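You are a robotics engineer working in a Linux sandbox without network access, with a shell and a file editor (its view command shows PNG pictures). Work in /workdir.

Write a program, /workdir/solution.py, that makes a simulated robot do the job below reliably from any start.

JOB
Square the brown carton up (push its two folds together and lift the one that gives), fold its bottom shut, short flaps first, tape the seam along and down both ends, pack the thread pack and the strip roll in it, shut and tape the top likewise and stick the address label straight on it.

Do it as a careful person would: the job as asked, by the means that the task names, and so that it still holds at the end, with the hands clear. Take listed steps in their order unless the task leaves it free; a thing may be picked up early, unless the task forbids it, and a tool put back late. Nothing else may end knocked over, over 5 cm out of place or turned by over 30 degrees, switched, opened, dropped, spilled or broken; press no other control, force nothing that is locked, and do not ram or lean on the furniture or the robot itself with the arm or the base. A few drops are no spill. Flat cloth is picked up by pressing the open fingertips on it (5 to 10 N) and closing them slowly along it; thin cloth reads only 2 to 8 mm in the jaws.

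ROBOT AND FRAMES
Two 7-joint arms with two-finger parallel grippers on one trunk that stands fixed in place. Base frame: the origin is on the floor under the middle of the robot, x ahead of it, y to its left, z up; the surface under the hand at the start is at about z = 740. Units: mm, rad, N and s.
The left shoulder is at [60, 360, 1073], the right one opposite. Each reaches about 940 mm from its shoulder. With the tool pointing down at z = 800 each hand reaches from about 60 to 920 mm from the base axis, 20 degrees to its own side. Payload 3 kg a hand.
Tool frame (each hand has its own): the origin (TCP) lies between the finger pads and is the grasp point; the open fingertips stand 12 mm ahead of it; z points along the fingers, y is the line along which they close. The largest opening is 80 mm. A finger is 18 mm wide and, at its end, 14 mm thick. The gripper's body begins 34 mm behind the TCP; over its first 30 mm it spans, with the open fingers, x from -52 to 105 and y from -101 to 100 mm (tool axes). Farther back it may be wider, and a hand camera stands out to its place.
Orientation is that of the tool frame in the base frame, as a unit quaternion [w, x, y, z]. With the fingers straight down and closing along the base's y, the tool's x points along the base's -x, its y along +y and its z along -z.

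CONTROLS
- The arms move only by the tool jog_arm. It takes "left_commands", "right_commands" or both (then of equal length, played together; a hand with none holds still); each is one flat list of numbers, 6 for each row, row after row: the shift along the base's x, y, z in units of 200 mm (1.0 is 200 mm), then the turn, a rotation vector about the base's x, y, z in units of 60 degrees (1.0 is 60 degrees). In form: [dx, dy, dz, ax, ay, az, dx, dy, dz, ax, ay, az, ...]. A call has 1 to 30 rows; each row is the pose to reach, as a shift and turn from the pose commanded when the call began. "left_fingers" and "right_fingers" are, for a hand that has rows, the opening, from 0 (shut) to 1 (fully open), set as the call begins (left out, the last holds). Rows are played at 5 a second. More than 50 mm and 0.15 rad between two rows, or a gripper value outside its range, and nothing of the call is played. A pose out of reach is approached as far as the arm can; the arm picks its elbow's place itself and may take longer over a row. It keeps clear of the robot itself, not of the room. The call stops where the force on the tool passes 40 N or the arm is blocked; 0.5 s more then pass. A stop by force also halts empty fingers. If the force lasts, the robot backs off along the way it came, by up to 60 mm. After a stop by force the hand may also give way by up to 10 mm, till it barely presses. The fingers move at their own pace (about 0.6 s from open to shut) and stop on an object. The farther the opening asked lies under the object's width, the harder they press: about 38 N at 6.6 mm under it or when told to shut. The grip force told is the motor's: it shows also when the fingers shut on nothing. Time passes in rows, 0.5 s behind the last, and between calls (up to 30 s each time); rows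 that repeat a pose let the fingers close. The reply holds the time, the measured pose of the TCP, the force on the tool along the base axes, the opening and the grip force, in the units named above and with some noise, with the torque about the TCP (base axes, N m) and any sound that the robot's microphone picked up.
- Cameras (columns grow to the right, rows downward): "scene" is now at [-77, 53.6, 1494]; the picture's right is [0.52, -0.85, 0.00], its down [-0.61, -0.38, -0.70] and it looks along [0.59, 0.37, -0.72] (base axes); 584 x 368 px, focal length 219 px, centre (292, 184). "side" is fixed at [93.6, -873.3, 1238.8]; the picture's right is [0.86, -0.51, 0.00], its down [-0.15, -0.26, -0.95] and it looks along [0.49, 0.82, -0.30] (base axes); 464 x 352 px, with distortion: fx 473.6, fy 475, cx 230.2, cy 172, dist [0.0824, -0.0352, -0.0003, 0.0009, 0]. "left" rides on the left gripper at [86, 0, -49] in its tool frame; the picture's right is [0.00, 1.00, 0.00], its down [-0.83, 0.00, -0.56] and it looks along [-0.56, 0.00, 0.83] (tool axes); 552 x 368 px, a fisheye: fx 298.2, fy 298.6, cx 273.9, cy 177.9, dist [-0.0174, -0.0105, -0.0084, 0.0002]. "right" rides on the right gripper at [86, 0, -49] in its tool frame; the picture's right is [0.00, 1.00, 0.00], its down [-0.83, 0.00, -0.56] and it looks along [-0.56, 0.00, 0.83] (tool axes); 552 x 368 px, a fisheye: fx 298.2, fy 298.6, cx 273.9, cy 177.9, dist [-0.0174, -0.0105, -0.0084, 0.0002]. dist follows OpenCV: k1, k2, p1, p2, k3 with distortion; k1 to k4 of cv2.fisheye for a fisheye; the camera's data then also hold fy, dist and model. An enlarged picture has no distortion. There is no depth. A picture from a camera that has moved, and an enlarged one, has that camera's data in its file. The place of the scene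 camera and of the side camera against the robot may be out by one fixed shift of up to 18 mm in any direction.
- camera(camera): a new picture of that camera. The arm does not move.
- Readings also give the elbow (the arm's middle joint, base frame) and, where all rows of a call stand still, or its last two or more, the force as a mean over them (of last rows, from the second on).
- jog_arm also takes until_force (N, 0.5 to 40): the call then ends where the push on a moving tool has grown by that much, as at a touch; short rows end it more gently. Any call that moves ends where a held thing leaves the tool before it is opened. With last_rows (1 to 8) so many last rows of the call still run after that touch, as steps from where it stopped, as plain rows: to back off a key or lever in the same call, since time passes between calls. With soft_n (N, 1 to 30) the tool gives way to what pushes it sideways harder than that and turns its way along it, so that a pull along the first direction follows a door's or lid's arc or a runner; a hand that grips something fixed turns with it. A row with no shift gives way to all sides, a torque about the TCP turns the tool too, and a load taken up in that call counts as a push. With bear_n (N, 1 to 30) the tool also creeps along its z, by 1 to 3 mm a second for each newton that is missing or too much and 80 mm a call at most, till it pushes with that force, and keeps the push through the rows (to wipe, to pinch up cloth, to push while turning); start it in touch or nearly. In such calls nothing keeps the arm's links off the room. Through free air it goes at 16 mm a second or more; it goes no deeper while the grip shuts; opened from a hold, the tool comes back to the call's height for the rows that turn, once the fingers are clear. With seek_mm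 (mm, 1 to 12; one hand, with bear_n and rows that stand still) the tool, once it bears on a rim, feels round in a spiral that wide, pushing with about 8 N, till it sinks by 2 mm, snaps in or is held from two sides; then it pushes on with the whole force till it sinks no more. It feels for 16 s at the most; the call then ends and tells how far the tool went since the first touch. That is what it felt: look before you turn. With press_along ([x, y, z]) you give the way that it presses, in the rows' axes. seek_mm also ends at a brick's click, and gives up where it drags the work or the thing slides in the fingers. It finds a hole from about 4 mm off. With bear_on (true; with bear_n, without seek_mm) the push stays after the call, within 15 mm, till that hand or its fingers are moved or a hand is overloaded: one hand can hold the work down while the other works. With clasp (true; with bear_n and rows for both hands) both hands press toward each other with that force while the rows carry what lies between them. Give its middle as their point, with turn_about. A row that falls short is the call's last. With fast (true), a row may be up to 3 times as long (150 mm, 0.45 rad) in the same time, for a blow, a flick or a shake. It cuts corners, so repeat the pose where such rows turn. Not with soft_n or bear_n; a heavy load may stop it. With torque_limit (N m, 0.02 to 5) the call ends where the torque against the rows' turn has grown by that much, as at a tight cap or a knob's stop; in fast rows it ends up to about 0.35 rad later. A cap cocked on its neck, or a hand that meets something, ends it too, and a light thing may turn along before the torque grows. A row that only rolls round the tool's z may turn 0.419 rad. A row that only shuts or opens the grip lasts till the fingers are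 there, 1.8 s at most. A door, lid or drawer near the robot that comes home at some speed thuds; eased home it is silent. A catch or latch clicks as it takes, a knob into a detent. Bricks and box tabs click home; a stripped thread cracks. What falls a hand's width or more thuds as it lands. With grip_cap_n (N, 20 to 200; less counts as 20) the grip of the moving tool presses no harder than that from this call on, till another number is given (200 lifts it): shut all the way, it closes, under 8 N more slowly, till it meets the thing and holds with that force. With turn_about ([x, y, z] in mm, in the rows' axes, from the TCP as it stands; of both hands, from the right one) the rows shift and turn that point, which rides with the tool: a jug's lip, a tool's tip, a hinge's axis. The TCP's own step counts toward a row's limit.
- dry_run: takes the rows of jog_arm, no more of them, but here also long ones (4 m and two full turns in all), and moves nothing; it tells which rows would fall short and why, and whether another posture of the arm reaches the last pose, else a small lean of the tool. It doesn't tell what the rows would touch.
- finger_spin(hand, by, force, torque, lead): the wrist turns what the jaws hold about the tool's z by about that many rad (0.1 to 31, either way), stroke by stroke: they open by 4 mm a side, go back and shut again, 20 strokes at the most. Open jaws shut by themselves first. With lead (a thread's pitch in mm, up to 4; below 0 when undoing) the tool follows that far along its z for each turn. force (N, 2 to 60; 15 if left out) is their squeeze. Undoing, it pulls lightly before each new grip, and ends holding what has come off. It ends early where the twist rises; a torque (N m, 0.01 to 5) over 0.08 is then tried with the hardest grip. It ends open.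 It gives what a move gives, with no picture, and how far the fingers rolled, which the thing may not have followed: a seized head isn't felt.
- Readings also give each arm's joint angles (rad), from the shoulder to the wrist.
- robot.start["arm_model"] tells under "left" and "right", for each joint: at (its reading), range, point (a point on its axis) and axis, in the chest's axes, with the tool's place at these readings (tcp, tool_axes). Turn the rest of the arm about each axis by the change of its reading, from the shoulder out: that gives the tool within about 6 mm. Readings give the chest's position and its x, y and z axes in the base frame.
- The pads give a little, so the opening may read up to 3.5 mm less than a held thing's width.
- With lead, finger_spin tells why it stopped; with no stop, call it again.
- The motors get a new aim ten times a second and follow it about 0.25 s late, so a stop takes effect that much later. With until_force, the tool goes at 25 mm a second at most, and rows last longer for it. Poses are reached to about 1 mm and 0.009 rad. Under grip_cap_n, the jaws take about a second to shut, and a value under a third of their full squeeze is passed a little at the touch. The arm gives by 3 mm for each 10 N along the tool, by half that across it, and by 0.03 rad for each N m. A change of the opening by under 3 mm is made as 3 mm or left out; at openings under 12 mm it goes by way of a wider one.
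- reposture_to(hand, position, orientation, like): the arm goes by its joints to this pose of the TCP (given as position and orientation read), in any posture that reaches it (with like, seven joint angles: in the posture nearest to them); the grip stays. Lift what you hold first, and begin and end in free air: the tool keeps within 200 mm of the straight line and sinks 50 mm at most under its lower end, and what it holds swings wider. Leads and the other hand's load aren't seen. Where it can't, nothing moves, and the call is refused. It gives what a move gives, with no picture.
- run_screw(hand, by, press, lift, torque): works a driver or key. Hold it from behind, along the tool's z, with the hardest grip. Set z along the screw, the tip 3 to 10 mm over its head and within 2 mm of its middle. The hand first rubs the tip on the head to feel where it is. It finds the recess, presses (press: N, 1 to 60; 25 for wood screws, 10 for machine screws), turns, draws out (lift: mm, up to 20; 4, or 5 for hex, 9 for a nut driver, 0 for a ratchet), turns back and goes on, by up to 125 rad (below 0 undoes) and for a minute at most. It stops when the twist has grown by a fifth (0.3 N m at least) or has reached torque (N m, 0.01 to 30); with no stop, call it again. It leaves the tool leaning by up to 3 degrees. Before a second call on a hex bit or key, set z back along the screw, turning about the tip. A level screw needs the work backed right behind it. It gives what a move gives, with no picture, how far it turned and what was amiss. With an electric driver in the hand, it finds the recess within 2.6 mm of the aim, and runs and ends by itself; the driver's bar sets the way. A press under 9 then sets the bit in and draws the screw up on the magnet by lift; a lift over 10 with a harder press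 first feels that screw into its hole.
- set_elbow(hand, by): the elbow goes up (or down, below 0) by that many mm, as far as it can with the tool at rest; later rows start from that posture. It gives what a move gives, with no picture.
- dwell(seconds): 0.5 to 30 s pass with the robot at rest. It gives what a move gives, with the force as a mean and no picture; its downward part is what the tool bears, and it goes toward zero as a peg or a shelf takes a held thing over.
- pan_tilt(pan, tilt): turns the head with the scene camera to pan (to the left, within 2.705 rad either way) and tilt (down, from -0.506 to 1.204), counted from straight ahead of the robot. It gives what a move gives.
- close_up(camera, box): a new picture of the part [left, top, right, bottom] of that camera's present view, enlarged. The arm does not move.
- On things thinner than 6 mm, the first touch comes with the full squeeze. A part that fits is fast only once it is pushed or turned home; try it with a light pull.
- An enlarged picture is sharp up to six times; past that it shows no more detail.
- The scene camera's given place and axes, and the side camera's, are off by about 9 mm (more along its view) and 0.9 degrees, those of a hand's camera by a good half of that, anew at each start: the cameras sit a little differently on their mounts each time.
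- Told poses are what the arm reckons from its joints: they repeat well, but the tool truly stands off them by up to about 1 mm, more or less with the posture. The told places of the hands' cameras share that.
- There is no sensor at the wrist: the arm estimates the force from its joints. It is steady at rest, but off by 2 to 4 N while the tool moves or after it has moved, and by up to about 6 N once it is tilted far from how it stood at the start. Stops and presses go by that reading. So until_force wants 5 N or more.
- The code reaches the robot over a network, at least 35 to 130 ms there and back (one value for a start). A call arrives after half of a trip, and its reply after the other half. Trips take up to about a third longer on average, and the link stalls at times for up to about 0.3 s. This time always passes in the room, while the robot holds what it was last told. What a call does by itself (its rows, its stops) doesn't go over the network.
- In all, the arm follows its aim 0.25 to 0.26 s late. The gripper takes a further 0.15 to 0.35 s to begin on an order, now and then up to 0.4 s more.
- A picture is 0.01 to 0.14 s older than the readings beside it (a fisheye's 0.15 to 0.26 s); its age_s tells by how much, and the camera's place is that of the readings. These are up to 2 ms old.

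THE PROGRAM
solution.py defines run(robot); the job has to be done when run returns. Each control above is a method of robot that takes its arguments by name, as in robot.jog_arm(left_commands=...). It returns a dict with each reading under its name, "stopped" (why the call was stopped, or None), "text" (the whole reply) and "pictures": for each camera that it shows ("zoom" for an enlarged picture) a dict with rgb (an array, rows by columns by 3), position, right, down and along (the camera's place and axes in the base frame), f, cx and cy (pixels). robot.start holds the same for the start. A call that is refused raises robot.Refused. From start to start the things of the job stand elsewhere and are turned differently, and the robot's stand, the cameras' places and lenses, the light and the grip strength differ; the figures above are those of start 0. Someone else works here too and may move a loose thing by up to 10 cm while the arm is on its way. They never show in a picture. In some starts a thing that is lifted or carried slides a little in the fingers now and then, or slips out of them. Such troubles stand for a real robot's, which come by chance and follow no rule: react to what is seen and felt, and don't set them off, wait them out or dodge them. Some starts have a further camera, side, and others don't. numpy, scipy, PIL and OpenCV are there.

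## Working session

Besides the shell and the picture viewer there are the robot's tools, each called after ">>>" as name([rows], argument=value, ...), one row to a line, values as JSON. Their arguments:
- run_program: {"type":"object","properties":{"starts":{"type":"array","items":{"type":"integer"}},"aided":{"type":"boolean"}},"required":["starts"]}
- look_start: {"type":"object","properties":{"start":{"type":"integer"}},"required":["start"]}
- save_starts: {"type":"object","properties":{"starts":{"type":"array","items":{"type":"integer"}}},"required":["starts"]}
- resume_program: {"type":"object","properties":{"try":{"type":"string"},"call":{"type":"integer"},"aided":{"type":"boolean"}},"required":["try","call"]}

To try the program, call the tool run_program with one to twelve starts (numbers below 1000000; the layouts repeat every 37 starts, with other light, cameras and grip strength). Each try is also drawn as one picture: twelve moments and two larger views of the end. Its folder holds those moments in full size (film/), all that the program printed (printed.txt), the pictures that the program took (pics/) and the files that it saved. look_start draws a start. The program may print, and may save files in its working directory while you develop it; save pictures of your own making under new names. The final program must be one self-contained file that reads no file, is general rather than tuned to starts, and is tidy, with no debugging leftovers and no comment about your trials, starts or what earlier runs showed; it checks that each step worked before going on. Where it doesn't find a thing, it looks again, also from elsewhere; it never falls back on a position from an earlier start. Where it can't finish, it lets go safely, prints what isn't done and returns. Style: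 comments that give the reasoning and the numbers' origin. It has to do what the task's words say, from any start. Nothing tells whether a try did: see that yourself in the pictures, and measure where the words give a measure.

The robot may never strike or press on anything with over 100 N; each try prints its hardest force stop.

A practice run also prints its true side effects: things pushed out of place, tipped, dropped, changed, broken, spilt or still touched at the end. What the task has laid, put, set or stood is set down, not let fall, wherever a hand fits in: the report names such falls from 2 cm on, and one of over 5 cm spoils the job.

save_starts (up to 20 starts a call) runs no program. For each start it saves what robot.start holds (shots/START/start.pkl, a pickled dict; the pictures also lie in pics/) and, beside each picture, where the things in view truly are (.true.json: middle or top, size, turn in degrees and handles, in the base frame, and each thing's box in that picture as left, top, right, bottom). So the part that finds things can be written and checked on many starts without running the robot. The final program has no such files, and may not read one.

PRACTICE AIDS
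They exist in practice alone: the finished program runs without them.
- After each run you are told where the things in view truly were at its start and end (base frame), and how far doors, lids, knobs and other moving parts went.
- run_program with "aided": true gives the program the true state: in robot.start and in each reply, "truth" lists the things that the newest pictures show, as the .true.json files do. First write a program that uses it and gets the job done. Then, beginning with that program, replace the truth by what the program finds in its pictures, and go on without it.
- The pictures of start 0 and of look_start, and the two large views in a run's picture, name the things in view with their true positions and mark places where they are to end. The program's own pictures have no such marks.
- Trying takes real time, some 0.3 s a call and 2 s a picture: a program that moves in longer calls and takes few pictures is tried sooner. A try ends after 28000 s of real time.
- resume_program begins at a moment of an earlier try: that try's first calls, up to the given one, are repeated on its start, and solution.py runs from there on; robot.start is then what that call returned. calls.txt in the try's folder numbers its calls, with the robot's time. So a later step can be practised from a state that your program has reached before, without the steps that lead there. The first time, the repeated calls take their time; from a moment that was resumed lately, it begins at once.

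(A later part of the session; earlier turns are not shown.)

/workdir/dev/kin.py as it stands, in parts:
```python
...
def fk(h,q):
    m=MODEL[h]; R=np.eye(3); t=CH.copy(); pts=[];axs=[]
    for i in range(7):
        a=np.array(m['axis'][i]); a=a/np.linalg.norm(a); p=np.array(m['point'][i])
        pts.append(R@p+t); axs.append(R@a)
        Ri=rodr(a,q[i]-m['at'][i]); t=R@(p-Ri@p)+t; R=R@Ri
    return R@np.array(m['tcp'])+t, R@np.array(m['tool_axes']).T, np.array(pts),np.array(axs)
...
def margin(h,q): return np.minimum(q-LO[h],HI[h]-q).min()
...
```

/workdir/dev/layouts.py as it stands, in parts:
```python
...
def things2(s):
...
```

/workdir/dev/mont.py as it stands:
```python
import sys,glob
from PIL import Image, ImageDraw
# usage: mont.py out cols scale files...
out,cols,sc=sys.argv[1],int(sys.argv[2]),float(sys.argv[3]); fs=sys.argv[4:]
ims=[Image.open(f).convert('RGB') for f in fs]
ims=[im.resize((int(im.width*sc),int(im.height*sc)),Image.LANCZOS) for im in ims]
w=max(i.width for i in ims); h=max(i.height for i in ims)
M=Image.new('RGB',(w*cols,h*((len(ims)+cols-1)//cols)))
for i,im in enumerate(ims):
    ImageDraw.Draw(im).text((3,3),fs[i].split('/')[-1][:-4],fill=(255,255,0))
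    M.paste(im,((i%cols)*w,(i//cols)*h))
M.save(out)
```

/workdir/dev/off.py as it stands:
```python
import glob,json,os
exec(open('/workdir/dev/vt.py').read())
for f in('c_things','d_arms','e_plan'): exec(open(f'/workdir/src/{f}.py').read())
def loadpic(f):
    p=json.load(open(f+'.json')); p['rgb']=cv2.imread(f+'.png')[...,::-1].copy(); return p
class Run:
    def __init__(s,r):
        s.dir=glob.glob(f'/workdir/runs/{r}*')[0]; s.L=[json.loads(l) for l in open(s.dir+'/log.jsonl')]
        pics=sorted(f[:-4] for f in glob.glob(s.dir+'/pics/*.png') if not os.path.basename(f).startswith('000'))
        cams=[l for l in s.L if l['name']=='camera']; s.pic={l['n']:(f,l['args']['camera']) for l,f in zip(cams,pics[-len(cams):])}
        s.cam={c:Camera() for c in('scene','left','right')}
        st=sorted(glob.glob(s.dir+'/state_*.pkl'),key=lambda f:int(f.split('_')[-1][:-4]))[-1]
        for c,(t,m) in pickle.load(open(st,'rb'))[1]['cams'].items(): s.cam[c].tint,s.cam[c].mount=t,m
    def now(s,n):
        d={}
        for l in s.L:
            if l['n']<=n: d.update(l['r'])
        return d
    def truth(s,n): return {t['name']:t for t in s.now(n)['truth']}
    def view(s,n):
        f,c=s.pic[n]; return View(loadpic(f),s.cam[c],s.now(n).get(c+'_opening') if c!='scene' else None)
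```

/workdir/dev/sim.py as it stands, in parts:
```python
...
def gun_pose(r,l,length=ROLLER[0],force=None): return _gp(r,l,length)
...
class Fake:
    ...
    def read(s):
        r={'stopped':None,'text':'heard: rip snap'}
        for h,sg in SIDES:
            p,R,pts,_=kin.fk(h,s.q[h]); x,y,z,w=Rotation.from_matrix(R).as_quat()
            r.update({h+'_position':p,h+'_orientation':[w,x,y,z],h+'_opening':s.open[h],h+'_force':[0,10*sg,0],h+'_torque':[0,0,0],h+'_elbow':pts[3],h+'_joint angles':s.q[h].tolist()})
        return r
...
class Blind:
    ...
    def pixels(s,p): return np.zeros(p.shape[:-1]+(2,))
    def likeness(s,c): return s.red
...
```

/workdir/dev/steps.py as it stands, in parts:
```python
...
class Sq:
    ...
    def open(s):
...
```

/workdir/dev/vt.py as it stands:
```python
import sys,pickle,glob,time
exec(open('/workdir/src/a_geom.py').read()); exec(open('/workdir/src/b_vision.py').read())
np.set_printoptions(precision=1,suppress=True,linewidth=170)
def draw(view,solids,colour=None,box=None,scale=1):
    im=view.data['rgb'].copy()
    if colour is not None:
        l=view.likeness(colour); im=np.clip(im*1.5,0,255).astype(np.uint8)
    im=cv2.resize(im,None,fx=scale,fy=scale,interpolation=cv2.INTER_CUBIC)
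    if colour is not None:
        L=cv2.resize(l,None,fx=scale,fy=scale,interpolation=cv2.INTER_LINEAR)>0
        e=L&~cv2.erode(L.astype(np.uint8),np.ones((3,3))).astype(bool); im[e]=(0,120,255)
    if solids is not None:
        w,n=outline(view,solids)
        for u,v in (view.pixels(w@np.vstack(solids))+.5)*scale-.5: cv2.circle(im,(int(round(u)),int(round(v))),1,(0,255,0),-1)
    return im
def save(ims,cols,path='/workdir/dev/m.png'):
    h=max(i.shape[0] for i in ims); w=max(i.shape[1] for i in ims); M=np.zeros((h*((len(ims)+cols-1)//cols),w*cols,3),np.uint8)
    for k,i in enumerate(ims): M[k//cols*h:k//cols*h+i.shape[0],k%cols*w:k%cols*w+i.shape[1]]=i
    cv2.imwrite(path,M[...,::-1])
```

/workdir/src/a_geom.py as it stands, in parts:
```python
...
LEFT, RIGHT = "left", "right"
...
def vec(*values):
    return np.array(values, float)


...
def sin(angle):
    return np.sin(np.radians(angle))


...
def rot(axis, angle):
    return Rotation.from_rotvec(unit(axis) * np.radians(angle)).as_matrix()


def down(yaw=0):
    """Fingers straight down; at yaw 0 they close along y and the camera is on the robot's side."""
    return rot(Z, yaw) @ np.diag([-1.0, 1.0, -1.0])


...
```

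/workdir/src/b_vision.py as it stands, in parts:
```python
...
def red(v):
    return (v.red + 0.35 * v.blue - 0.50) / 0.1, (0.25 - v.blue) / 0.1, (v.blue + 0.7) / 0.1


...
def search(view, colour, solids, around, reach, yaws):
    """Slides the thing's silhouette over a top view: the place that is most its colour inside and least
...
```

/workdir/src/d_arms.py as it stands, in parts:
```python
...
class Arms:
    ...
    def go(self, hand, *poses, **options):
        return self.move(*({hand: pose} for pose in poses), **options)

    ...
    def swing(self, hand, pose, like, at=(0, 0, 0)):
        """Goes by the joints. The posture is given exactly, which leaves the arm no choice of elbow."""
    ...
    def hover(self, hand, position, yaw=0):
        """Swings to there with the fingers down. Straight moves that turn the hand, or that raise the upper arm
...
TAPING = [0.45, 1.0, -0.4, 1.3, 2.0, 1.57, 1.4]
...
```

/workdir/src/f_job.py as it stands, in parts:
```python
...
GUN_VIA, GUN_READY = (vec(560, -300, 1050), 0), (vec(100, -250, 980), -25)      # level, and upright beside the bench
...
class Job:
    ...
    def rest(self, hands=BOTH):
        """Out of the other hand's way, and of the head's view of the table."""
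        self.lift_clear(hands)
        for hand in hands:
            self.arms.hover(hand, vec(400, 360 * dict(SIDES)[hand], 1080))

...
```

```bash
cd /workdir; cat > /tmp/a.py <<'E'
import sys; sys.path.insert(0,'dev')
exec(open('dev/off.py').read())
ims=[]
for r,n in(('079_start0',394),('079_start21',466),('079_start26',310),('079_start32',267),('079_start32',255),('079_start32',260)):
    R=Run(r); f,c=R.pic[n]; im=cv2.imread(f+'.png'); ims.append(np.clip(im*1.4,0,255).astype(np.uint8))
    T=R.truth(n); print(r,n,T.get('red tape gun'))
    if 'start0' in r or '21' in r:
        v=R.view(n); p=v.pixels(vec(*T['strip roll']['centre'][:2],798)); u,w=p.astype(int); print(p,v.red[w-15:w+16:5,u],v.blue[w-15:w+16:5,u],v.light[w-15:w+16:5,u])
cv2.imwrite('dev/m.png',np.vstack([np.hstack(ims[:3]),np.hstack(ims[3:])]))
E
python3 /tmp/a.py
```

```text
079_start0 394 None
[260.5 -42.5] [-0.   0.  -0.  -0.  -0.   0.   0.1] [ 0.   0.   0.   0.  -0.   0.  -0.1] [ 0.4  0.4  0.4  0.4  0.3  0.3 -0.1]
079_start21 466 None
[255.1 -49.1] [ 0.2 -0.  -0.  -0.  -0.  -0.  -0. ] [-0.2  0.   0.   0.   0.   0.   0. ] [-0.2  0.5  0.4  0.5  0.5  0.5  0.5]
079_start26 310 {'name': 'red tape gun', 'centre': [658.0, -201.0, 789.0], 'size': [307.0, 125.0, 58.0], 'yaw': 177.0, 'tilt': 90, 'foot_top_z': [676.0, 903.0], 'handles': [[751.0, -207.0, 772.0]]}
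079_start32 267 {'name': 'red tape gun', 'centre': [779.0, -371.0, 786.0], 'size': [307.0, 125.0, 58.0], 'yaw': 27.0, 'tilt': 90, 'foot_top_z': [706.0, 865.0], 'handles': [[698.0, -412.0, 758.0]]}
079_start32 255 {'name': 'red tape gun', 'centre': [794.0, -326.0, 769.0], 'size': [307.0, 125.0, 58.0], 'yaw': 12.0, 'tilt': 0, 'foot_top_z': [740.0, 798.0], 'handles': [[707.0, -362.0, 769.0]]}
079_start32 260 {'name': 'red tape gun', 'centre': [794.0, -326.0, 794.0], 'size': [307.0, 125.0, 58.0], 'yaw': 12.0, 'tilt': 0, 'foot_top_z': [764.0, 823.0], 'handles': [[706.0, -363.0, 793.0]]}
```

View /workdir/dev/m.png

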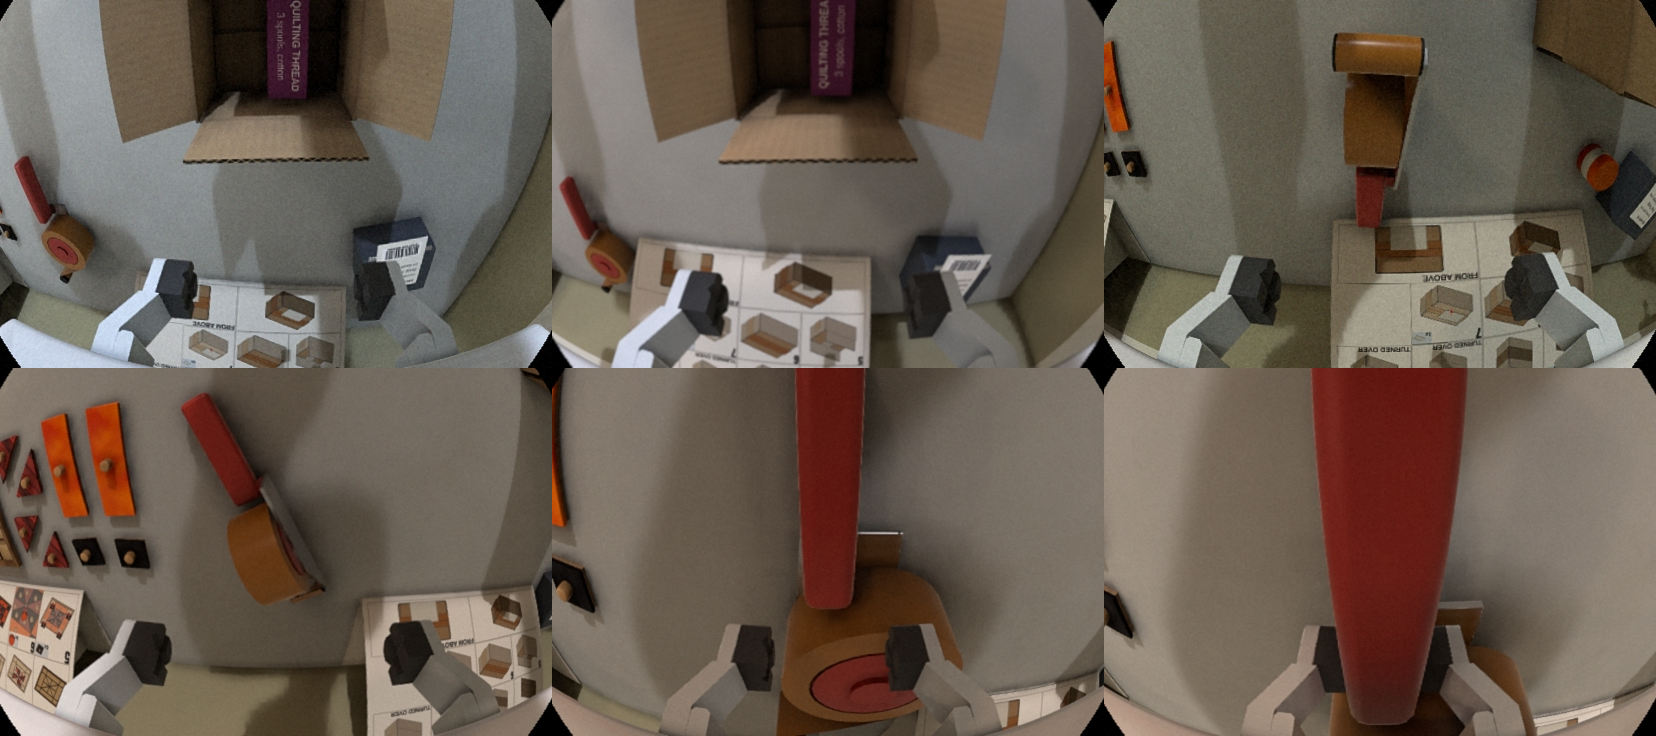

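```bash
cd /workdir; python3 - <<'E'
import json,glob,re
for d in sorted(glob.glob('runs/07[679]_*')):
    L=[json.loads(l) for l in open(d+'/log.jsonl')]
    g=[(l['r']['right_grip_force'],l['r']['right_opening']) for l in L if 'right_grip_force' in l['r'] and 21<l['r']['right_opening']<24.5]
    if not g: continue
    rolls=[l for l in open(d+'/printed.txt') if ' roll (' in l]
    o=[float(re.search(r'\] (-?[\d.]+) ([\d.]+) (\d+) \|\|',l).group(2)) for l in rolls]
    print(d[5:],'grip',g[1][0],'open',g[1][1],'max',max(o or [0]), [round(x-g[1][1],1) for x in o[:24]])
E
sed -n '/STEP 5/,/STEP 6/p' runs/079_start0/printed.txt | grep " roll (" | cut -c1-125; python3 - <<'E'
import json
L=[json.loads(l) for l in open('/workdir/runs/079_start22/log.jsonl')]
for l in L[-7:]:
    r=l['r']; print(l['n'],l['name'],r.get('left_position'),r.get('left_joint angles'),r.get('left_elbow'),r.get('right_joint angles'))
E
grep "edge" runs/079_start22/printed.txt | cut -c1-60
```

```text
076_start6 grip 39.6 open 22.0 max 22.0 [0.0, 0.0, 0.0, 0.0, 0.0, 0.0, 0.0, 0.0, 0.0, 0.0, 0.0, 0.0, 0.0, 0.0, 0.0, 0.0, 0.0, 0.0, 0.0]
077_start13 grip 38.8 open 22.0 max 22.3 [0.0, 0.0, 0.0, 0.0, 0.0, 0.0, 0.0, 0.0, 0.0, 0.0, 0.0, 0.0, 0.0, 0.0, 0.0, 0.3, 0.3, 0.3, 0.3, 0.0, 0.0, 0.0, 0.0, 0.0]
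077_start14 grip 21.0 open 22.1 max 0.0 [-22.1, -22.1, -22.1, -22.1, -22.1, -22.1, -22.1]
077_start2 grip 31.9 open 22.1 max 22.6 [0.0, 0.0, 0.0, 0.0, 0.0, 0.0, 0.0, 0.0, 0.0, 0.0, 0.0, -0.3, -0.3, 0.0, 0.0, 0.0, 0.2, 0.5, 0.5, 0.5, 0.5, 0.0, 0.0, 0.0]
077_start6 grip 40.2 open 22.0 max 22.0 [0.0, 0.0, 0.0, 0.0, 0.0, 0.0, 0.0, 0.0, 0.0, 0.0, 0.0, 0.0, 0.0, 0.0, 0.0, 0.0, 0.0, 0.0, 0.0, 0.0, 0.0, 0.0, 0.0, 0.0]
079_start0 grip 38.2 open 22.0 max 22.3 [0.0, 0.0, 0.0, 0.0, 0.0, 0.0, 0.0, 0.0, 0.0, 0.0, 0.0, 0.0, 0.0, 0.0, 0.3, 0.3, 0.3, 0.3, 0.3]
079_start13 grip 39.2 open 22.0 max 22.3 [0.0, 0.0, 0.0, 0.0, 0.0, 0.0, 0.0, 0.0, 0.0, 0.0, 0.0, 0.0, 0.0, 0.0, 0.0, 0.3, 0.3, 0.3, 0.3]
079_start18 grip 24.3 open 22.0 max 23.5 [0.0, 0.2, 0.5, 0.8, 1.0, 1.2, 1.5]
079_start2 grip 32.5 open 22.1 max 22.6 [0.0, 0.0, 0.2, 0.2, 0.2, 0.5, 0.0, 0.0, 0.0, 0.0, 0.0, 0.0, -0.3, 0.0, 0.0, 0.0, 0.0, 0.0, 0.2, 0.2, 0.2, 0.2]
079_start20 grip 26.1 open 22.1 max 23.0 [0.0, 0.0, 0.3, 0.3, 0.6, 0.6, 0.0, 0.0, 0.0, 0.0, 0.0, 0.0, -0.3, 0.0, 0.0, 0.0, 0.0, 0.3, 0.3, 0.9, 0.9, 0.9, 0.9, 0.9]
079_start21 grip 37.9 open 22.0 max 22.4 [0.0, 0.0, 0.0, 0.0, 0.0, 0.0, 0.0, 0.0, 0.0, 0.0, 0.0, 0.0, 0.0, 0.0, 0.0, 0.4, 0.4, 0.4, 0.4]
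079_start25 grip 40.0 open 22.0 max 22.2 [0.0, 0.1, 0.1, 0.2, 0.0, 0.0, 0.1, 0.0, 0.0, 0.0, -0.2, -0.2, 0.0, 0.1, 0.1, 0.2, 0.2, 0.2, 0.1]
079_start26 grip 41.8 open 22.0 max 0 []
079_start27 grip 43.1 open 22.0 max 22.2 [0.0, 0.0, 0.0, 0.1, 0.0, 0.0, 0.0, 0.0, 0.0, 0.0, -0.2, -0.2, 0.0, 0.1, 0.1, 0.2, 0.2, 0.2, 0.1]
079_start29 grip 43.1 open 22.0 max 22.2 [0.0, 0.0, 0.0, 0.0, 0.0, 0.0, 0.0, 0.0, 0.0, 0.0, -0.2, -0.2, 0.0, 0.0, 0.0, 0.2, 0.2, 0.2, 0.2]
079_start32 grip 33.8 open 22.0 max 0 []
  #233 roll (112.0, -42, -22) [-3.6 -0.9  2.3] shift 4.0 L 178.0 [ 1.9 -2.8 -1.3] -0.34 22.0 1 || C [456.0, 130.0, 856.0] y18
  #234 roll (112.0, -42, -22) [-0.2 -1.1  1.3] shift 0.4 L 178.0 [ 5.  -2.4 -2.2] -0.72 22.0 1 || C [456.0, 130.0, 856.0] y18
  #235 roll (112.0, -22, -22) [-0.7 -1.5  1.6] shift 0.2 L 178.0 [ 3.9 -2.2 -3. ] -0.72 22.0 2 || C [456.0, 130.0, 856.0] y18
  #236 roll (112.0, -3, -22) [-1.2 -2.2  0.8] shift -0.2 L 178.0 [ 3.4 -1.6 -2.9] -0.81 22.0 3 || C [456.0, 130.0, 856.0] y18
  #237 roll (92, 18, -15) [0.5 0.1 0.1] shift -0.2 L 178.0 [-0.9 -1.3 -2. ] 0.21 22.0 3 || C [456.0, 130.0, 856.0] y180.0 t90
  #238 roll (75, 12, -15) [ 1.5 -0.   3.2] shift -0.2 L 178.0 [ 0.  -1.6  9.2] 0.96 22.0 4 || C [456.0, 130.0, 856.0] y180.0 
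  #242 roll (55, 12, 5) [2.6 0.6 1.5] shift -0.2 L 178.0 [-0.3 -1.9  9.3] 0.32 22.0 1 || C [456.0, 131.0, 856.0] y180.0 t90
  #243 roll (10, 12, 12) [1.9 0.6 0.2] shift -0.5 L 178.9 [ 0.3 -1.8  6.7] 0.19 22.0 3 || C [456.0, 131.0, 856.0] y180.0 t90
  #244 roll (-40, 12, 12) [0.8 0.6 0.1] shift -0.5 L 179.0 [-0.9 -1.1  4.4] 0.11 22.0 5 || C [456.0, 131.0, 856.0] y180.0 t90
  #245 roll (-70, 12, 25) [-0.8  0.3 -0.9] shift -0.5 L 179.0 [-0.8 -2.1  6.3] 0.12 22.0 7 || C [456.0, 131.0, 856.0] y180.0 
  #246 roll (-90, 12, 42) [-2.9 -0.1 -2.4] shift -0.5 L 179.0 [-1.2 -3.5  1.6] -0.1 22.0 8 || C [456.0, 131.0, 856.0] y180.0 
  #250 roll (-101, 12, 45) [-1.8 -0.  -2.6] shift -0.5 L 179.0 [-0.4 -2.3  2.8] -0.14 22.0 8 || C [456.0, 130.0, 856.0] y180.
  #252 roll (-122, -13, 62) [-0.3 -0.6  0. ] shift -0.5 L 179.0 [-1.4 -1.6 -1.1] 0.4 22.0 8 || C [457.0, 130.0, 857.0] y180.0
  #253 roll (-112.0, -13, 62) [-0.4  0.8  0.6] shift -2.5 L 179.0 [-9.8 -1.8 -0.9] 0.95 22.0 9 || C [458.0, 130.0, 858.0] y18
  #254 roll (-112.0, -28, 56) [ 0.  -0.1  0.3] shift -2.9 L 179.0 [-8.6 -1.2 -1.4] 1.34 22.3 10 || C [457.0, 130.0, 858.0] y1
  #255 roll (-112.0, -42, 50) [-0.1  1.1  0.5] shift -2.9 L 179.0 [-6.3 -2.7 -1.5] 1.1 22.3 11 || C [457.0, 130.0, 857.0] y18
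  #256 roll (-112.0, -42, 46) [-0.1  0.2 -0.2] shift -2.9 L 179.0 [-4.  -3.5 -3.4] 0.94 22.3 0 || C [457.0, 130.0, 857.0] y18
  #257 roll (-112.0, -42, 42) [ 0.  -0.1  0.1] shift -2.9 L 179.0 [-6.5 -2.3 -2.7] 1.12 22.3 0 || C [457.0, 130.0, 857.0] y18
  #258 roll (-137.0, -42, 42) [ 0.8 -0.5  0.2] shift -2.9 L 179.0 [-1.1 -1.3 -1.2] 0.36 22.3 0 || C [456.0, 130.0, 857.0] y18
88 camera None None None None
89 reposture_to [723.3, 104.1, 1000.1] [0.499, 0.576, -0.169, 1.436, 0.099, 1.138, -1.262] [278.0, 257.0, 1294.1] [-0.012, -0.668, 0.012, 2.669, 0.003, 1.143, -0.007]
90 reposture_to [722.9, 104.1, 1000.2] [0.499, 0.576, -0.169, 1.436, 0.099, 1.138, -1.258] [278.0, 257.0, 1294.1] [0.401, 0.48, -0.188, 1.593, 0.093, 1.08, -1.379]
91 jog_arm [722.8, 24.3, 780.1] [-0.129, 1.309, 0.983, 1.216, -1.08, 1.148, -0.679] [383.1, 333.1, 1111.0] [0.461, 0.88, -0.127, 1.517, 0.138, 0.756, -1.288]
92 jog_arm [722.6, 23.9, 768.8] [-0.12, 1.326, 0.969, 1.203, -1.084, 1.134, -0.681] [384.1, 331.2, 1104.0] [0.457, 0.902, -0.124, 1.504, 0.138, 0.744, -1.288]
93 jog_arm [723.1, 23.9, 763.3] [-0.115, 1.335, 0.962, 1.196, -1.086, 1.126, -0.684] [383.9, 329.0, 1101.1] [0.454, 0.915, -0.12, 1.499, 0.138, 0.738, -1.288]
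94 jog_arm [473.5, 161.3, 764.0] [-0.759, 0.901, 1.037, 2.37, -1.356, 0.761, -0.255] [306.9, 497.0, 1236.0] [0.846, 0.593, -0.089, 2.129, 0.12, 0.424, -0.904]
  #38 edge 0.0 wall 584.0 || 
```

```bash
cd /workdir; python3 - <<'E'
import sys; sys.path.insert(0,'dev')
from layouts import things2
for s in (2,6,13,14,15,18,20,21,25,26,27,29,32,0):
    T=things2(s); print(s,[(n[:14],t['centre'],t.get('size'),t.get('yaw')) for n,t in T.items() if 'centre' in t and t['centre'][1]<-430 and not n.startswith(('red tape','brown','carton')) and (t['centre'][1]>-600 or t['centre'][2]>770)][:3])
E
cat dev/kin.py | head -40; python3 dev/mont.py dev/m.png 2 1.5 runs/079_start32/pics/*_scene.png 2>&1 | tail -1; ls runs/079_start32/pics/*_scene.png; ls runs/078_start14/pics | head -20
```

```text
2 []
6 [('orange border ', [660.0, -593.0, 751.0], [50.0, 151.0, 23.0], -89.0), ('black corner s', [802.0, -510.0, 751.0], [50.0, 50.0, 23.0], -93.0)]
13 []
14 []
15 []
18 [('orange border ', [610.0, -593.0, 751.0], [50.0, 151.0, 23.0], -89.0), ('black corner s', [752.0, -510.0, 751.0], [50.0, 50.0, 23.0], -93.0)]
20 []
21 []
25 []
26 []
27 []
29 [('black corner s', [802.0, -560.0, 751.0], [50.0, 50.0, 23.0], -93.0), ('orange border ', [662.0, -560.0, 751.0], [50.0, 151.0, 23.0], -91.0)]
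32 [('orange border ', [712.0, -560.0, 751.0], [50.0, 151.0, 23.0], -91.0), ('black corner s', [852.0, -560.0, 751.0], [50.0, 50.0, 23.0], -93.0)]
0 []
import numpy as np, pickle
from scipy.spatial.transform import Rotation as Rot
ST=pickle.load(open('/workdir/shots/0/start.pkl','rb')); MODEL=ST['arm_model']; CH=np.array([0,0,1073.1])
def rodr(a,t):
    K=np.array([[0,-a[2],a[1]],[a[2],0,-a[0]],[-a[1],a[0],0]]); return np.eye(3)+np.sin(t)*K+(1-np.cos(t))*K@K
def fk(h,q):
    m=MODEL[h]; R=np.eye(3); t=CH.copy(); pts=[];axs=[]
    for i in range(7):
        a=np.array(m['axis'][i]); a=a/np.linalg.norm(a); p=np.array(m['point'][i])
        pts.append(R@p+t); axs.append(R@a)
        Ri=rodr(a,q[i]-m['at'][i]); t=R@(p-Ri@p)+t; R=R@Ri
    return R@np.array(m['tcp'])+t, R@np.array(m['tool_axes']).T, np.array(pts),np.array(axs)
if __name__=='__main__':
    np.set_printoptions(precision=2,suppress=True)
    for h,q in(('left',[-0.675, 0.609, 0.984, 2.569, 0.248, 0.101, -1.653]),('right',[-0.831, 0.559, 1.011, 2.601, 0.428, 0.183, -1.904]),('left',[0]*7),('right',[0]*7)):
        p,R,pts,ax=fk(h,q); print(h,p,'\n',R,'\n',np.hstack([pts,ax]))
LO={h:np.array(MODEL[h]['range'])[:,0] for h in('left','right')}; HI={h:np.array(MODEL[h]['range'])[:,1] for h in('left','right')}
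def jac(h,q):
    p,R,pts,ax=fk(h,q); return p,R,np.vstack([np.cross(ax,p-pts).T/1000,ax.T]),pts
def ik(h,q,p1,R1,it=6,W=None):
    q=np.array(q,float); W=np.ones(7) if W is None else W
    for _ in range(it):
        p,R,J,_=jac(h,q); e=np.r_[(p1-p)/1000,Rot.from_matrix(R1@R.T).as_rotvec()]
        if np.abs(e).max()<2e-4: break
        JW=J*W; dq=JW.T@np.linalg.solve(JW@J.T+1e-4*np.eye(6),e); q=np.clip(q+dq,LO[h],HI[h])
    return q
def null(h,q):
    J=jac(h,q)[2]; return np.linalg.svd(J)[2][-1]
def solve_all(h,p,R,n=40,seed=0):
    rng=np.random.default_rng(seed); out=[]
    for _ in range(n):
        q=rng.uniform(LO[h],HI[h])*[.5,.6,.5,1,1,1,1]
        for it in range(60):
            p0,R0,J,_=jac(h,q); e=np.r_[(p-p0)/1000,Rot.from_matrix(R@R0.T).as_rotvec()]
            if np.abs(e).max()<3e-4: out.append(q); break
            dq=J.T@np.linalg.solve(J@J.T+1e-3*np.eye(6),e); dq*=min(1,.5/np.abs(dq).max()); q=np.clip(q+dq,LO[h],HI[h])
    return out
def margin(h,q): return np.minimum(q-LO[h],HI[h]-q).min()
def follow(h,q,poses):
    qs=[];err=0
runs/079_start32/pics/000_scene.png
runs/079_start32/pics/006_scene.png
runs/079_start32/pics/312_scene.png
runs/079_start32/pics/321_scene.png
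runs/079_start32/pics/335_scene.png
298_right.json
298_right.png
304_right.json
304_right.png
309_right.json
309_right.png
314_right.json
314_right.png
322_right.json
322_right.png
328_scene.json
328_scene.png
333_scene.json
333_scene.png
336_left.json
336_left.png
338_right.json
338_right.png
343_scene.json
343_scene.png
```

View /workdir/runs/079_start32/film.png

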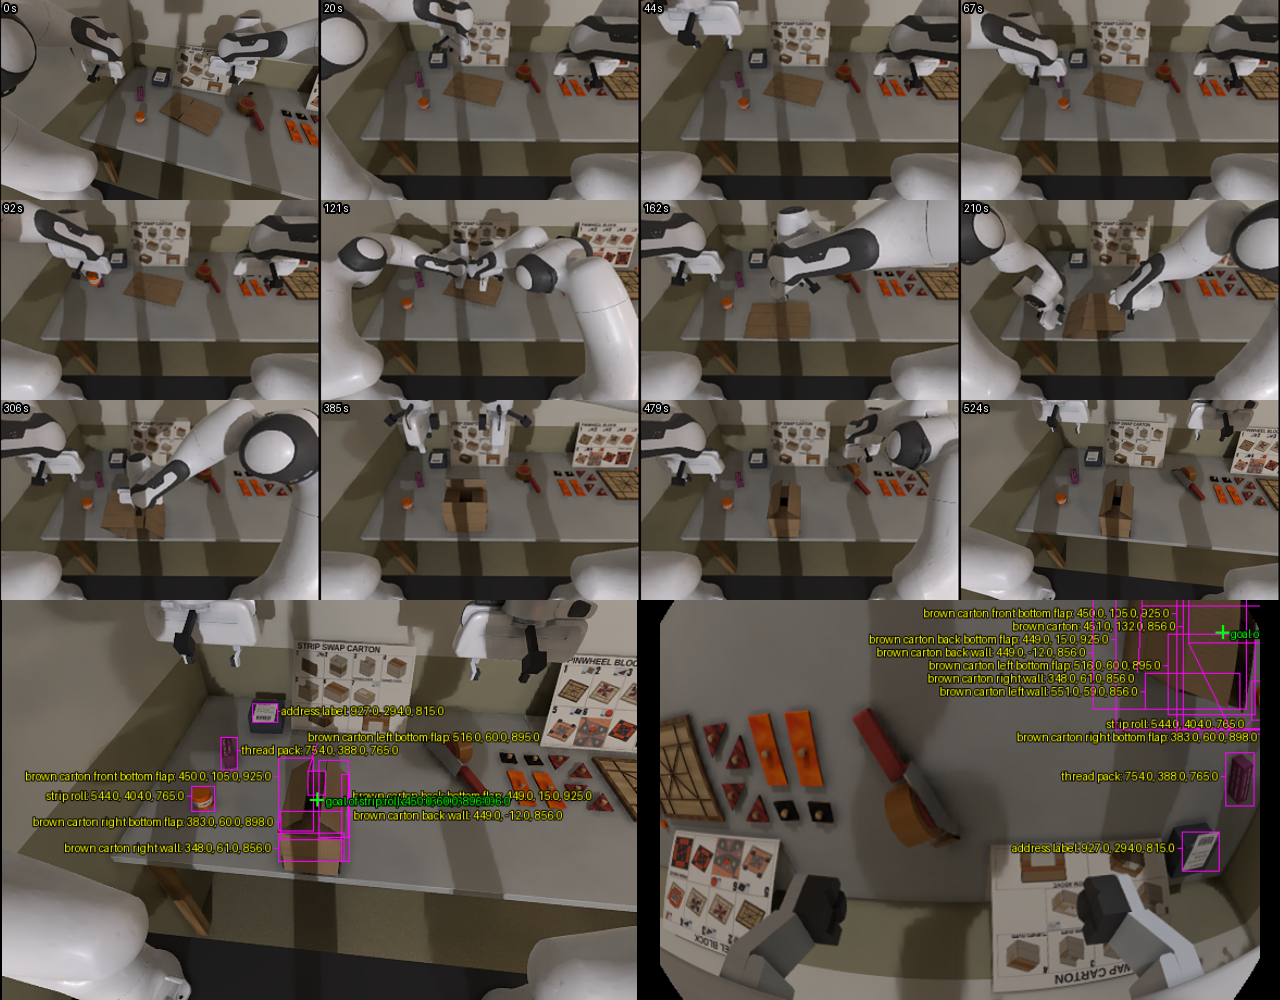

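```bash
cd /workdir; cat > /tmp/k.py <<'E'
import sys; sys.path.insert(0,'dev')
exec(open('dev/sim.py').read().split("def simulate")[0])
F=Fake(0); job=Job(F); F.job=job; a=job.arms; F.wall=600
def show(t,h): print(t,F.q[h],'marg %.2f'%kin.margin(h,F.q[h]),'err %.1f'%np.linalg.norm(kin.fk(h,F.q[h])[0]-a.aim[h][0]),'elbow',kin.fk(h,F.q[h])[2][3].round(),'wrist',kin.fk(h,F.q[h])[2][5].round())
job.rest(); 
def raised(p,y=-380): return vec(500,np.interp(p,(0,90),(-240,y)),805+160*sin(p)), rot(X,p)@down(-90)
for home,yaw in(((700,-420),14),((480,-330),-14),((760,-290),6)):
    a.hover(RIGHT,vec(*home,960),yaw); a.go(RIGHT,(vec(*home,805),None)); show('home',RIGHT)
    a.go(RIGHT,raised(0)); show('level',RIGHT)
    for p in (30,60,90): a.go(RIGHT,raised(p)); show(p,RIGHT)
    a.swing(RIGHT,gun_pose(*GUN_READY),TAPING,at=(450,60,0)); show('ready',RIGHT); print(a.aim[RIGHT][0])
    a.swing(RIGHT,raised(90),TAPING); show('up by TAPING',RIGHT)
for hd in(-35,):
    a.go(RIGHT,(vec(450,-240,965),rot(Z,hd)@raised(90)[1])); show('give',RIGHT)
    for yaw in(-90+hd,90+hd): a.hover(LEFT,vec(450,-240,1065),yaw); show('left',LEFT)
    a.hover(LEFT,vec(450,-240,1150),-125); show('left',LEFT)
for yaw in range(-180,221,20):
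    job.rest(); a.hover(RIGHT,vec(520,-300,960),yaw); show(yaw,RIGHT)
E
OMP_NUM_THREADS=1 python3 /tmp/k.py
```

```text
Traceback (most recent call last):
  File "/tmp/k.py", line 8, in <module>
    a.hover(RIGHT,vec(*home,960),yaw); a.go(RIGHT,(vec(*home,805),None)); show('home',RIGHT)
    ~~~~~~~^^^^^^^^^^^^^^^^^^^^^^^^^^
  File "<string>", line 458, in hover
  File "<string>", line 442, in swing
  File "<string>", line 351, in call
  File "<string>", line 76, in reposture_to
  File "<string>", line 46, in note
IndexError: list index out of range
```

```bash
cd /workdir; sed -i 's/^job.rest(); $/Fake.note=lambda s,h:None; job.rest()/' /tmp/k.py; OMP_NUM_THREADS=1 python3 /tmp/k.py
```

```text
Traceback (most recent call last):
  File "/tmp/k.py", line 5, in <module>
    Fake.note=lambda s,h:None; job.rest()
                               ~~~~~~~~^^
  File "<string>", line 653, in rest
  File "<string>", line 458, in hover
  File "<string>", line 442, in swing
  File "<string>", line 351, in call
  File "<string>", line 76, in reposture_to
IndexError: list index out of range
```

```bash
cd /workdir; sed -i "s/Fake.note=lambda s,h:None/Fake.note=lambda s,h:s.rec.append({'tag':''})/" /tmp/k.py; OMP_NUM_THREADS=1 python3 /tmp/k.py
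```

```text
home [ 0.06  0.67 -0.16  1.84  0.17  0.65 -0.44] marg 1.06 err 0.0 elbow [ 321. -357. 1270.] wrist [ 614. -402. 1012.]
level [ 0.84  0.35 -0.5   2.51  0.48  0.36  1.49] marg 0.53 err 0.0 elbow [ 206. -255. 1346.] wrist [ 412. -233. 1012.]
30 [ 0.44  0.09 -0.39  2.53  0.91  0.73  0.87] marg 0.51 err 0.0 elbow [ 167. -345. 1381.] wrist [ 433. -341. 1093.]
60 [ 0.23  0.14 -0.53  2.41  1.08  1.35  0.58] marg 0.63 err 0.0 elbow [ 181. -375. 1376.] wrist [ 452. -476. 1111.]
90 [-0.01  0.45 -0.53  2.21  1.22  1.99  0.4 ] marg 0.83 err 0.0 elbow [ 261. -404. 1327.] wrist [ 465. -587. 1046.]
ready [ 0.46  0.37 -0.61  1.91  1.67  1.79  1.35] marg 0.72 err 0.0 elbow [ 240. -323. 1343.] wrist [ 589. -397. 1179.]
[ 659.21 -190.   1125.47]
up by TAPING [ 0.24  0.55 -0.81  2.2   1.3   2.12  0.37] marg 0.84 err 0.0 elbow [ 282. -366. 1313.] wrist [ 469. -587. 1047.]
home [ 0.    0.23  0.06  2.64 -0.05  0.26  0.35] marg 0.39 err 0.0 elbow [ 214. -355. 1361.] wrist [ 393. -340. 1012.]
level [ 0.44  0.3  -0.15  2.53  0.14  0.32  1.73] marg 0.34 err 0.1 elbow [ 220. -298. 1351.] wrist [ 413. -254. 1012.]
30 [-0.06  0.08  0.11  2.53  0.87  0.7   0.89] marg 0.50 err 0.0 elbow [ 167. -358. 1382.] wrist [ 431. -342. 1092.]
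60 [-0.26  0.12 -0.03  2.41  1.04  1.3   0.61] marg 0.62 err 0.0 elbow [ 175. -393. 1377.] wrist [ 450. -476. 1110.]
90 [-0.44  0.39 -0.08  2.22  1.13  1.84  0.46] marg 0.81 err 0.0 elbow [ 235. -449. 1334.] wrist [ 461. -587. 1044.]
ready [ 0.46  0.37 -0.61  1.91  1.67  1.79  1.35] marg 0.72 err 0.0 elbow [ 240. -323. 1343.] wrist [ 589. -397. 1179.]
[ 659.21 -190.   1125.47]
up by TAPING [ 0.24  0.55 -0.81  2.2   1.3   2.12  0.37] marg 0.84 err 0.0 elbow [ 282. -366. 1313.] wrist [ 469. -587. 1047.]
home [ 0.24  0.83 -0.16  1.54  0.17  0.78 -0.1 ] marg 0.90 err 0.0 elbow [ 343. -305. 1226.] wrist [ 672. -290. 1012.]
level [ 0.85  0.35 -0.5   2.51  0.48  0.36  1.49] marg 0.53 err 0.0 elbow [ 206. -254. 1346.] wrist [ 412. -233. 1012.]
30 [ 0.45  0.09 -0.4   2.53  0.91  0.73  0.87] marg 0.51 err 0.0 elbow [ 167. -344. 1381.] wrist [ 433. -341. 1093.]
60 [ 0.23  0.14 -0.53  2.41  1.08  1.35  0.58] marg 0.63 err 0.0 elbow [ 181. -374. 1376.] wrist [ 452. -476. 1111.]
90 [-0.01  0.45 -0.53  2.21  1.22  1.99  0.4 ] marg 0.83 err 0.0 elbow [ 261. -404. 1327.] wrist [ 465. -587. 1046.]
ready [ 0.46  0.37 -0.61  1.91  1.67  1.79  1.35] marg 0.72 err 0.0 elbow [ 240. -323. 1343.] wrist [ 589. -397. 1179.]
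[ 659.21 -190.   1125.47]
up by TAPING [ 0.24  0.55 -0.81  2.2   1.3   2.12  0.37] marg 0.84 err 0.0 elbow [ 282. -366. 1313.] wrist [ 469. -587. 1047.]
give [ 0.64 -0.08 -0.79  2.9   2.    1.39  0.25] marg 0.14 err 0.1 elbow [ 121. -388. 1393.] wrist [ 314. -397. 1050.]
left [ 1.14  0.56 -0.21  1.3   0.11  1.29 -1.24] marg 1.17 err 0.0 elbow [ 173.  152. 1298.] wrist [ 398. -169. 1272.]
left [ 1.14  0.56 -0.21  1.3   0.11  1.29  1.9 ] marg 0.18 err 0.0 elbow [ 173.  152. 1298.] wrist [ 398. -169. 1272.]
left [ 1.13  0.58 -0.21  1.05  0.11  1.52 -1.24] marg 0.95 err 0.0 elbow [ 179.  151. 1294.] wrist [ 398. -169. 1357.]
-180 [-1.57 -1.73  1.3   2.35  1.49  1.88  2.08] marg 0.00 err 0.1 elbow [ 138.  -44. 1046.] wrist [ 457. -239. 1167.]
-160 [-1.45 -1.19  1.42  2.38  1.19  1.4   2.08] marg 0.00 err 0.0 elbow [ 105.  -64. 1203.] wrist [ 451. -245. 1167.]
-140 [-1.3  -0.53  1.42  2.44  0.68  0.91  2.08] marg 0.00 err 0.0 elbow [  99. -194. 1352.] wrist [ 438. -268. 1167.]
-120 [-0.43 -0.1   0.56  2.48  0.08  0.74  2.08] marg 0.00 err 0.0 elbow [ 113. -336. 1394.] wrist [ 432. -306. 1167.]
-100 [ 0.   -0.08  0.13  2.48  0.02  0.74  1.86] marg 0.21 err 0.0 elbow [ 115. -349. 1395.] wrist [ 433. -310. 1167.]
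-80 [ 0.   -0.08  0.13  2.48  0.02  0.74  1.51] marg 0.55 err 0.0 elbow [ 115. -349. 1395.] wrist [ 433. -310. 1167.]
-60 [ 0.   -0.08  0.13  2.48  0.02  0.74  1.17] marg 0.55 err 0.0 elbow [ 115. -349. 1395.] wrist [ 433. -310. 1167.]
-40 [ 0.   -0.08  0.13  2.48  0.02  0.74  0.82] marg 0.55 err 0.0 elbow [ 115. -349. 1395.] wrist [ 433. -310. 1167.]
-20 [ 0.   -0.08  0.13  2.48  0.02  0.74  0.47] marg 0.55 err 0.0 elbow [ 115. -349. 1395.] wrist [ 433. -310. 1167.]
0 [ 0.   -0.08  0.13  2.48  0.02  0.74  0.12] marg 0.55 err 0.0 elbow [ 115. -349. 1395.] wrist [ 433. -310. 1167.]
20 [ 0.   -0.08  0.13  2.48  0.02  0.74 -0.23] marg 0.55 err 0.0 elbow [ 115. -349. 1395.] wrist [ 433. -310. 1167.]
40 [ 0.   -0.08  0.13  2.48  0.02  0.74 -0.58] marg 0.55 err 0.0 elbow [ 115. -349. 1395.] wrist [ 433. -310. 1167.]
60 [ 0.   -0.08  0.13  2.48  0.02  0.74 -0.93] marg 0.55 err 0.0 elbow [ 115. -349. 1395.] wrist [ 433. -310. 1167.]
80 [ 0.   -0.08  0.13  2.48  0.02  0.74 -1.28] marg 0.55 err 0.0 elbow [ 115. -349. 1395.] wrist [ 433. -310. 1167.]
100 [ 0.   -0.08  0.13  2.48  0.02  0.74 -1.63] marg 0.55 err 0.0 elbow [ 115. -349. 1395.] wrist [ 433. -310. 1167.]
120 [ 0.   -0.08  0.13  2.48  0.02  0.74 -1.98] marg 0.55 err 0.0 elbow [ 115. -349. 1395.] wrist [ 433. -310. 1167.]
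140 [ 0.   -0.08  0.13  2.48  0.02  0.74 -2.33] marg 0.55 err 0.0 elbow [ 115. -349. 1395.] wrist [ 433. -310. 1167.]
160 [ 0.   -0.08  0.13  2.48  0.02  0.74 -2.67] marg 0.55 err 0.0 elbow [ 115. -349. 1395.] wrist [ 433. -310. 1167.]
180 [ 0.   -0.08  0.13  2.48  0.02  0.74 -3.02] marg 0.55 err 0.0 elbow [ 115. -349. 1395.] wrist [ 433. -310. 1167.]
200 [ 0.   -0.08  0.13  2.48  0.02  0.74 -3.37] marg 0.28 err 0.0 elbow [ 115. -349. 1395.] wrist [ 433. -310. 1167.]
220 [ 0.21 -0.08 -0.08  2.48 -0.01  0.74 -3.65] marg 0.00 err 0.0 elbow [ 116. -355. 1395.] wrist [ 433. -312. 1167.]
```

```bash
cd /workdir; cat > /tmp/a.py <<'E'
import sys; sys.path.insert(0,'dev')
exec(open('dev/off.py').read())
def gun(v): return (v.red - v.blue - 0.78)/0.1, (v.blue+1.0)/0.1
ims=[];ls=[]
for r,n in(('079_start32',242),('078',279),('079_start26',310),('079_start32',267),('079_start26',329),('079_start32',290)):
    R=Run(r)
    if r=='078':
        R.cam=Run('077_start14').cam; print(sorted(R.pic)); 
    f,c=R.pic[n]; im=cv2.imread(f+'.png'); ims.append(np.clip(im*1.4,0,255).astype(np.uint8))
    T=R.truth(n); print(r,n,T.get('red tape gun')); v=R.view(n); ls.append(cv2.cvtColor(np.uint8(127*(v.likeness(gun)+1)),cv2.COLOR_GRAY2BGR))
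cv2.imwrite('dev/m.png',np.vstack([np.hstack(ims[:3]),np.hstack(ls[:3]),np.hstack(ims[3:]),np.hstack(ls[3:])]))
E
python3 /tmp/a.py
```

```text
079_start32 242 {'name': 'red tape gun', 'centre': [794.0, -326.0, 769.0], 'size': [307.0, 125.0, 58.0], 'yaw': 12.0, 'tilt': 0, 'foot_top_z': [740.0, 798.0], 'handles': [[707.0, -362.0, 769.0]]}Traceback (most recent call last):
  File "/tmp/a.py", line 6, in <module>
    R=Run(r)
  File "<string>", line 12, in __init__
IndexError: list index out of range
```

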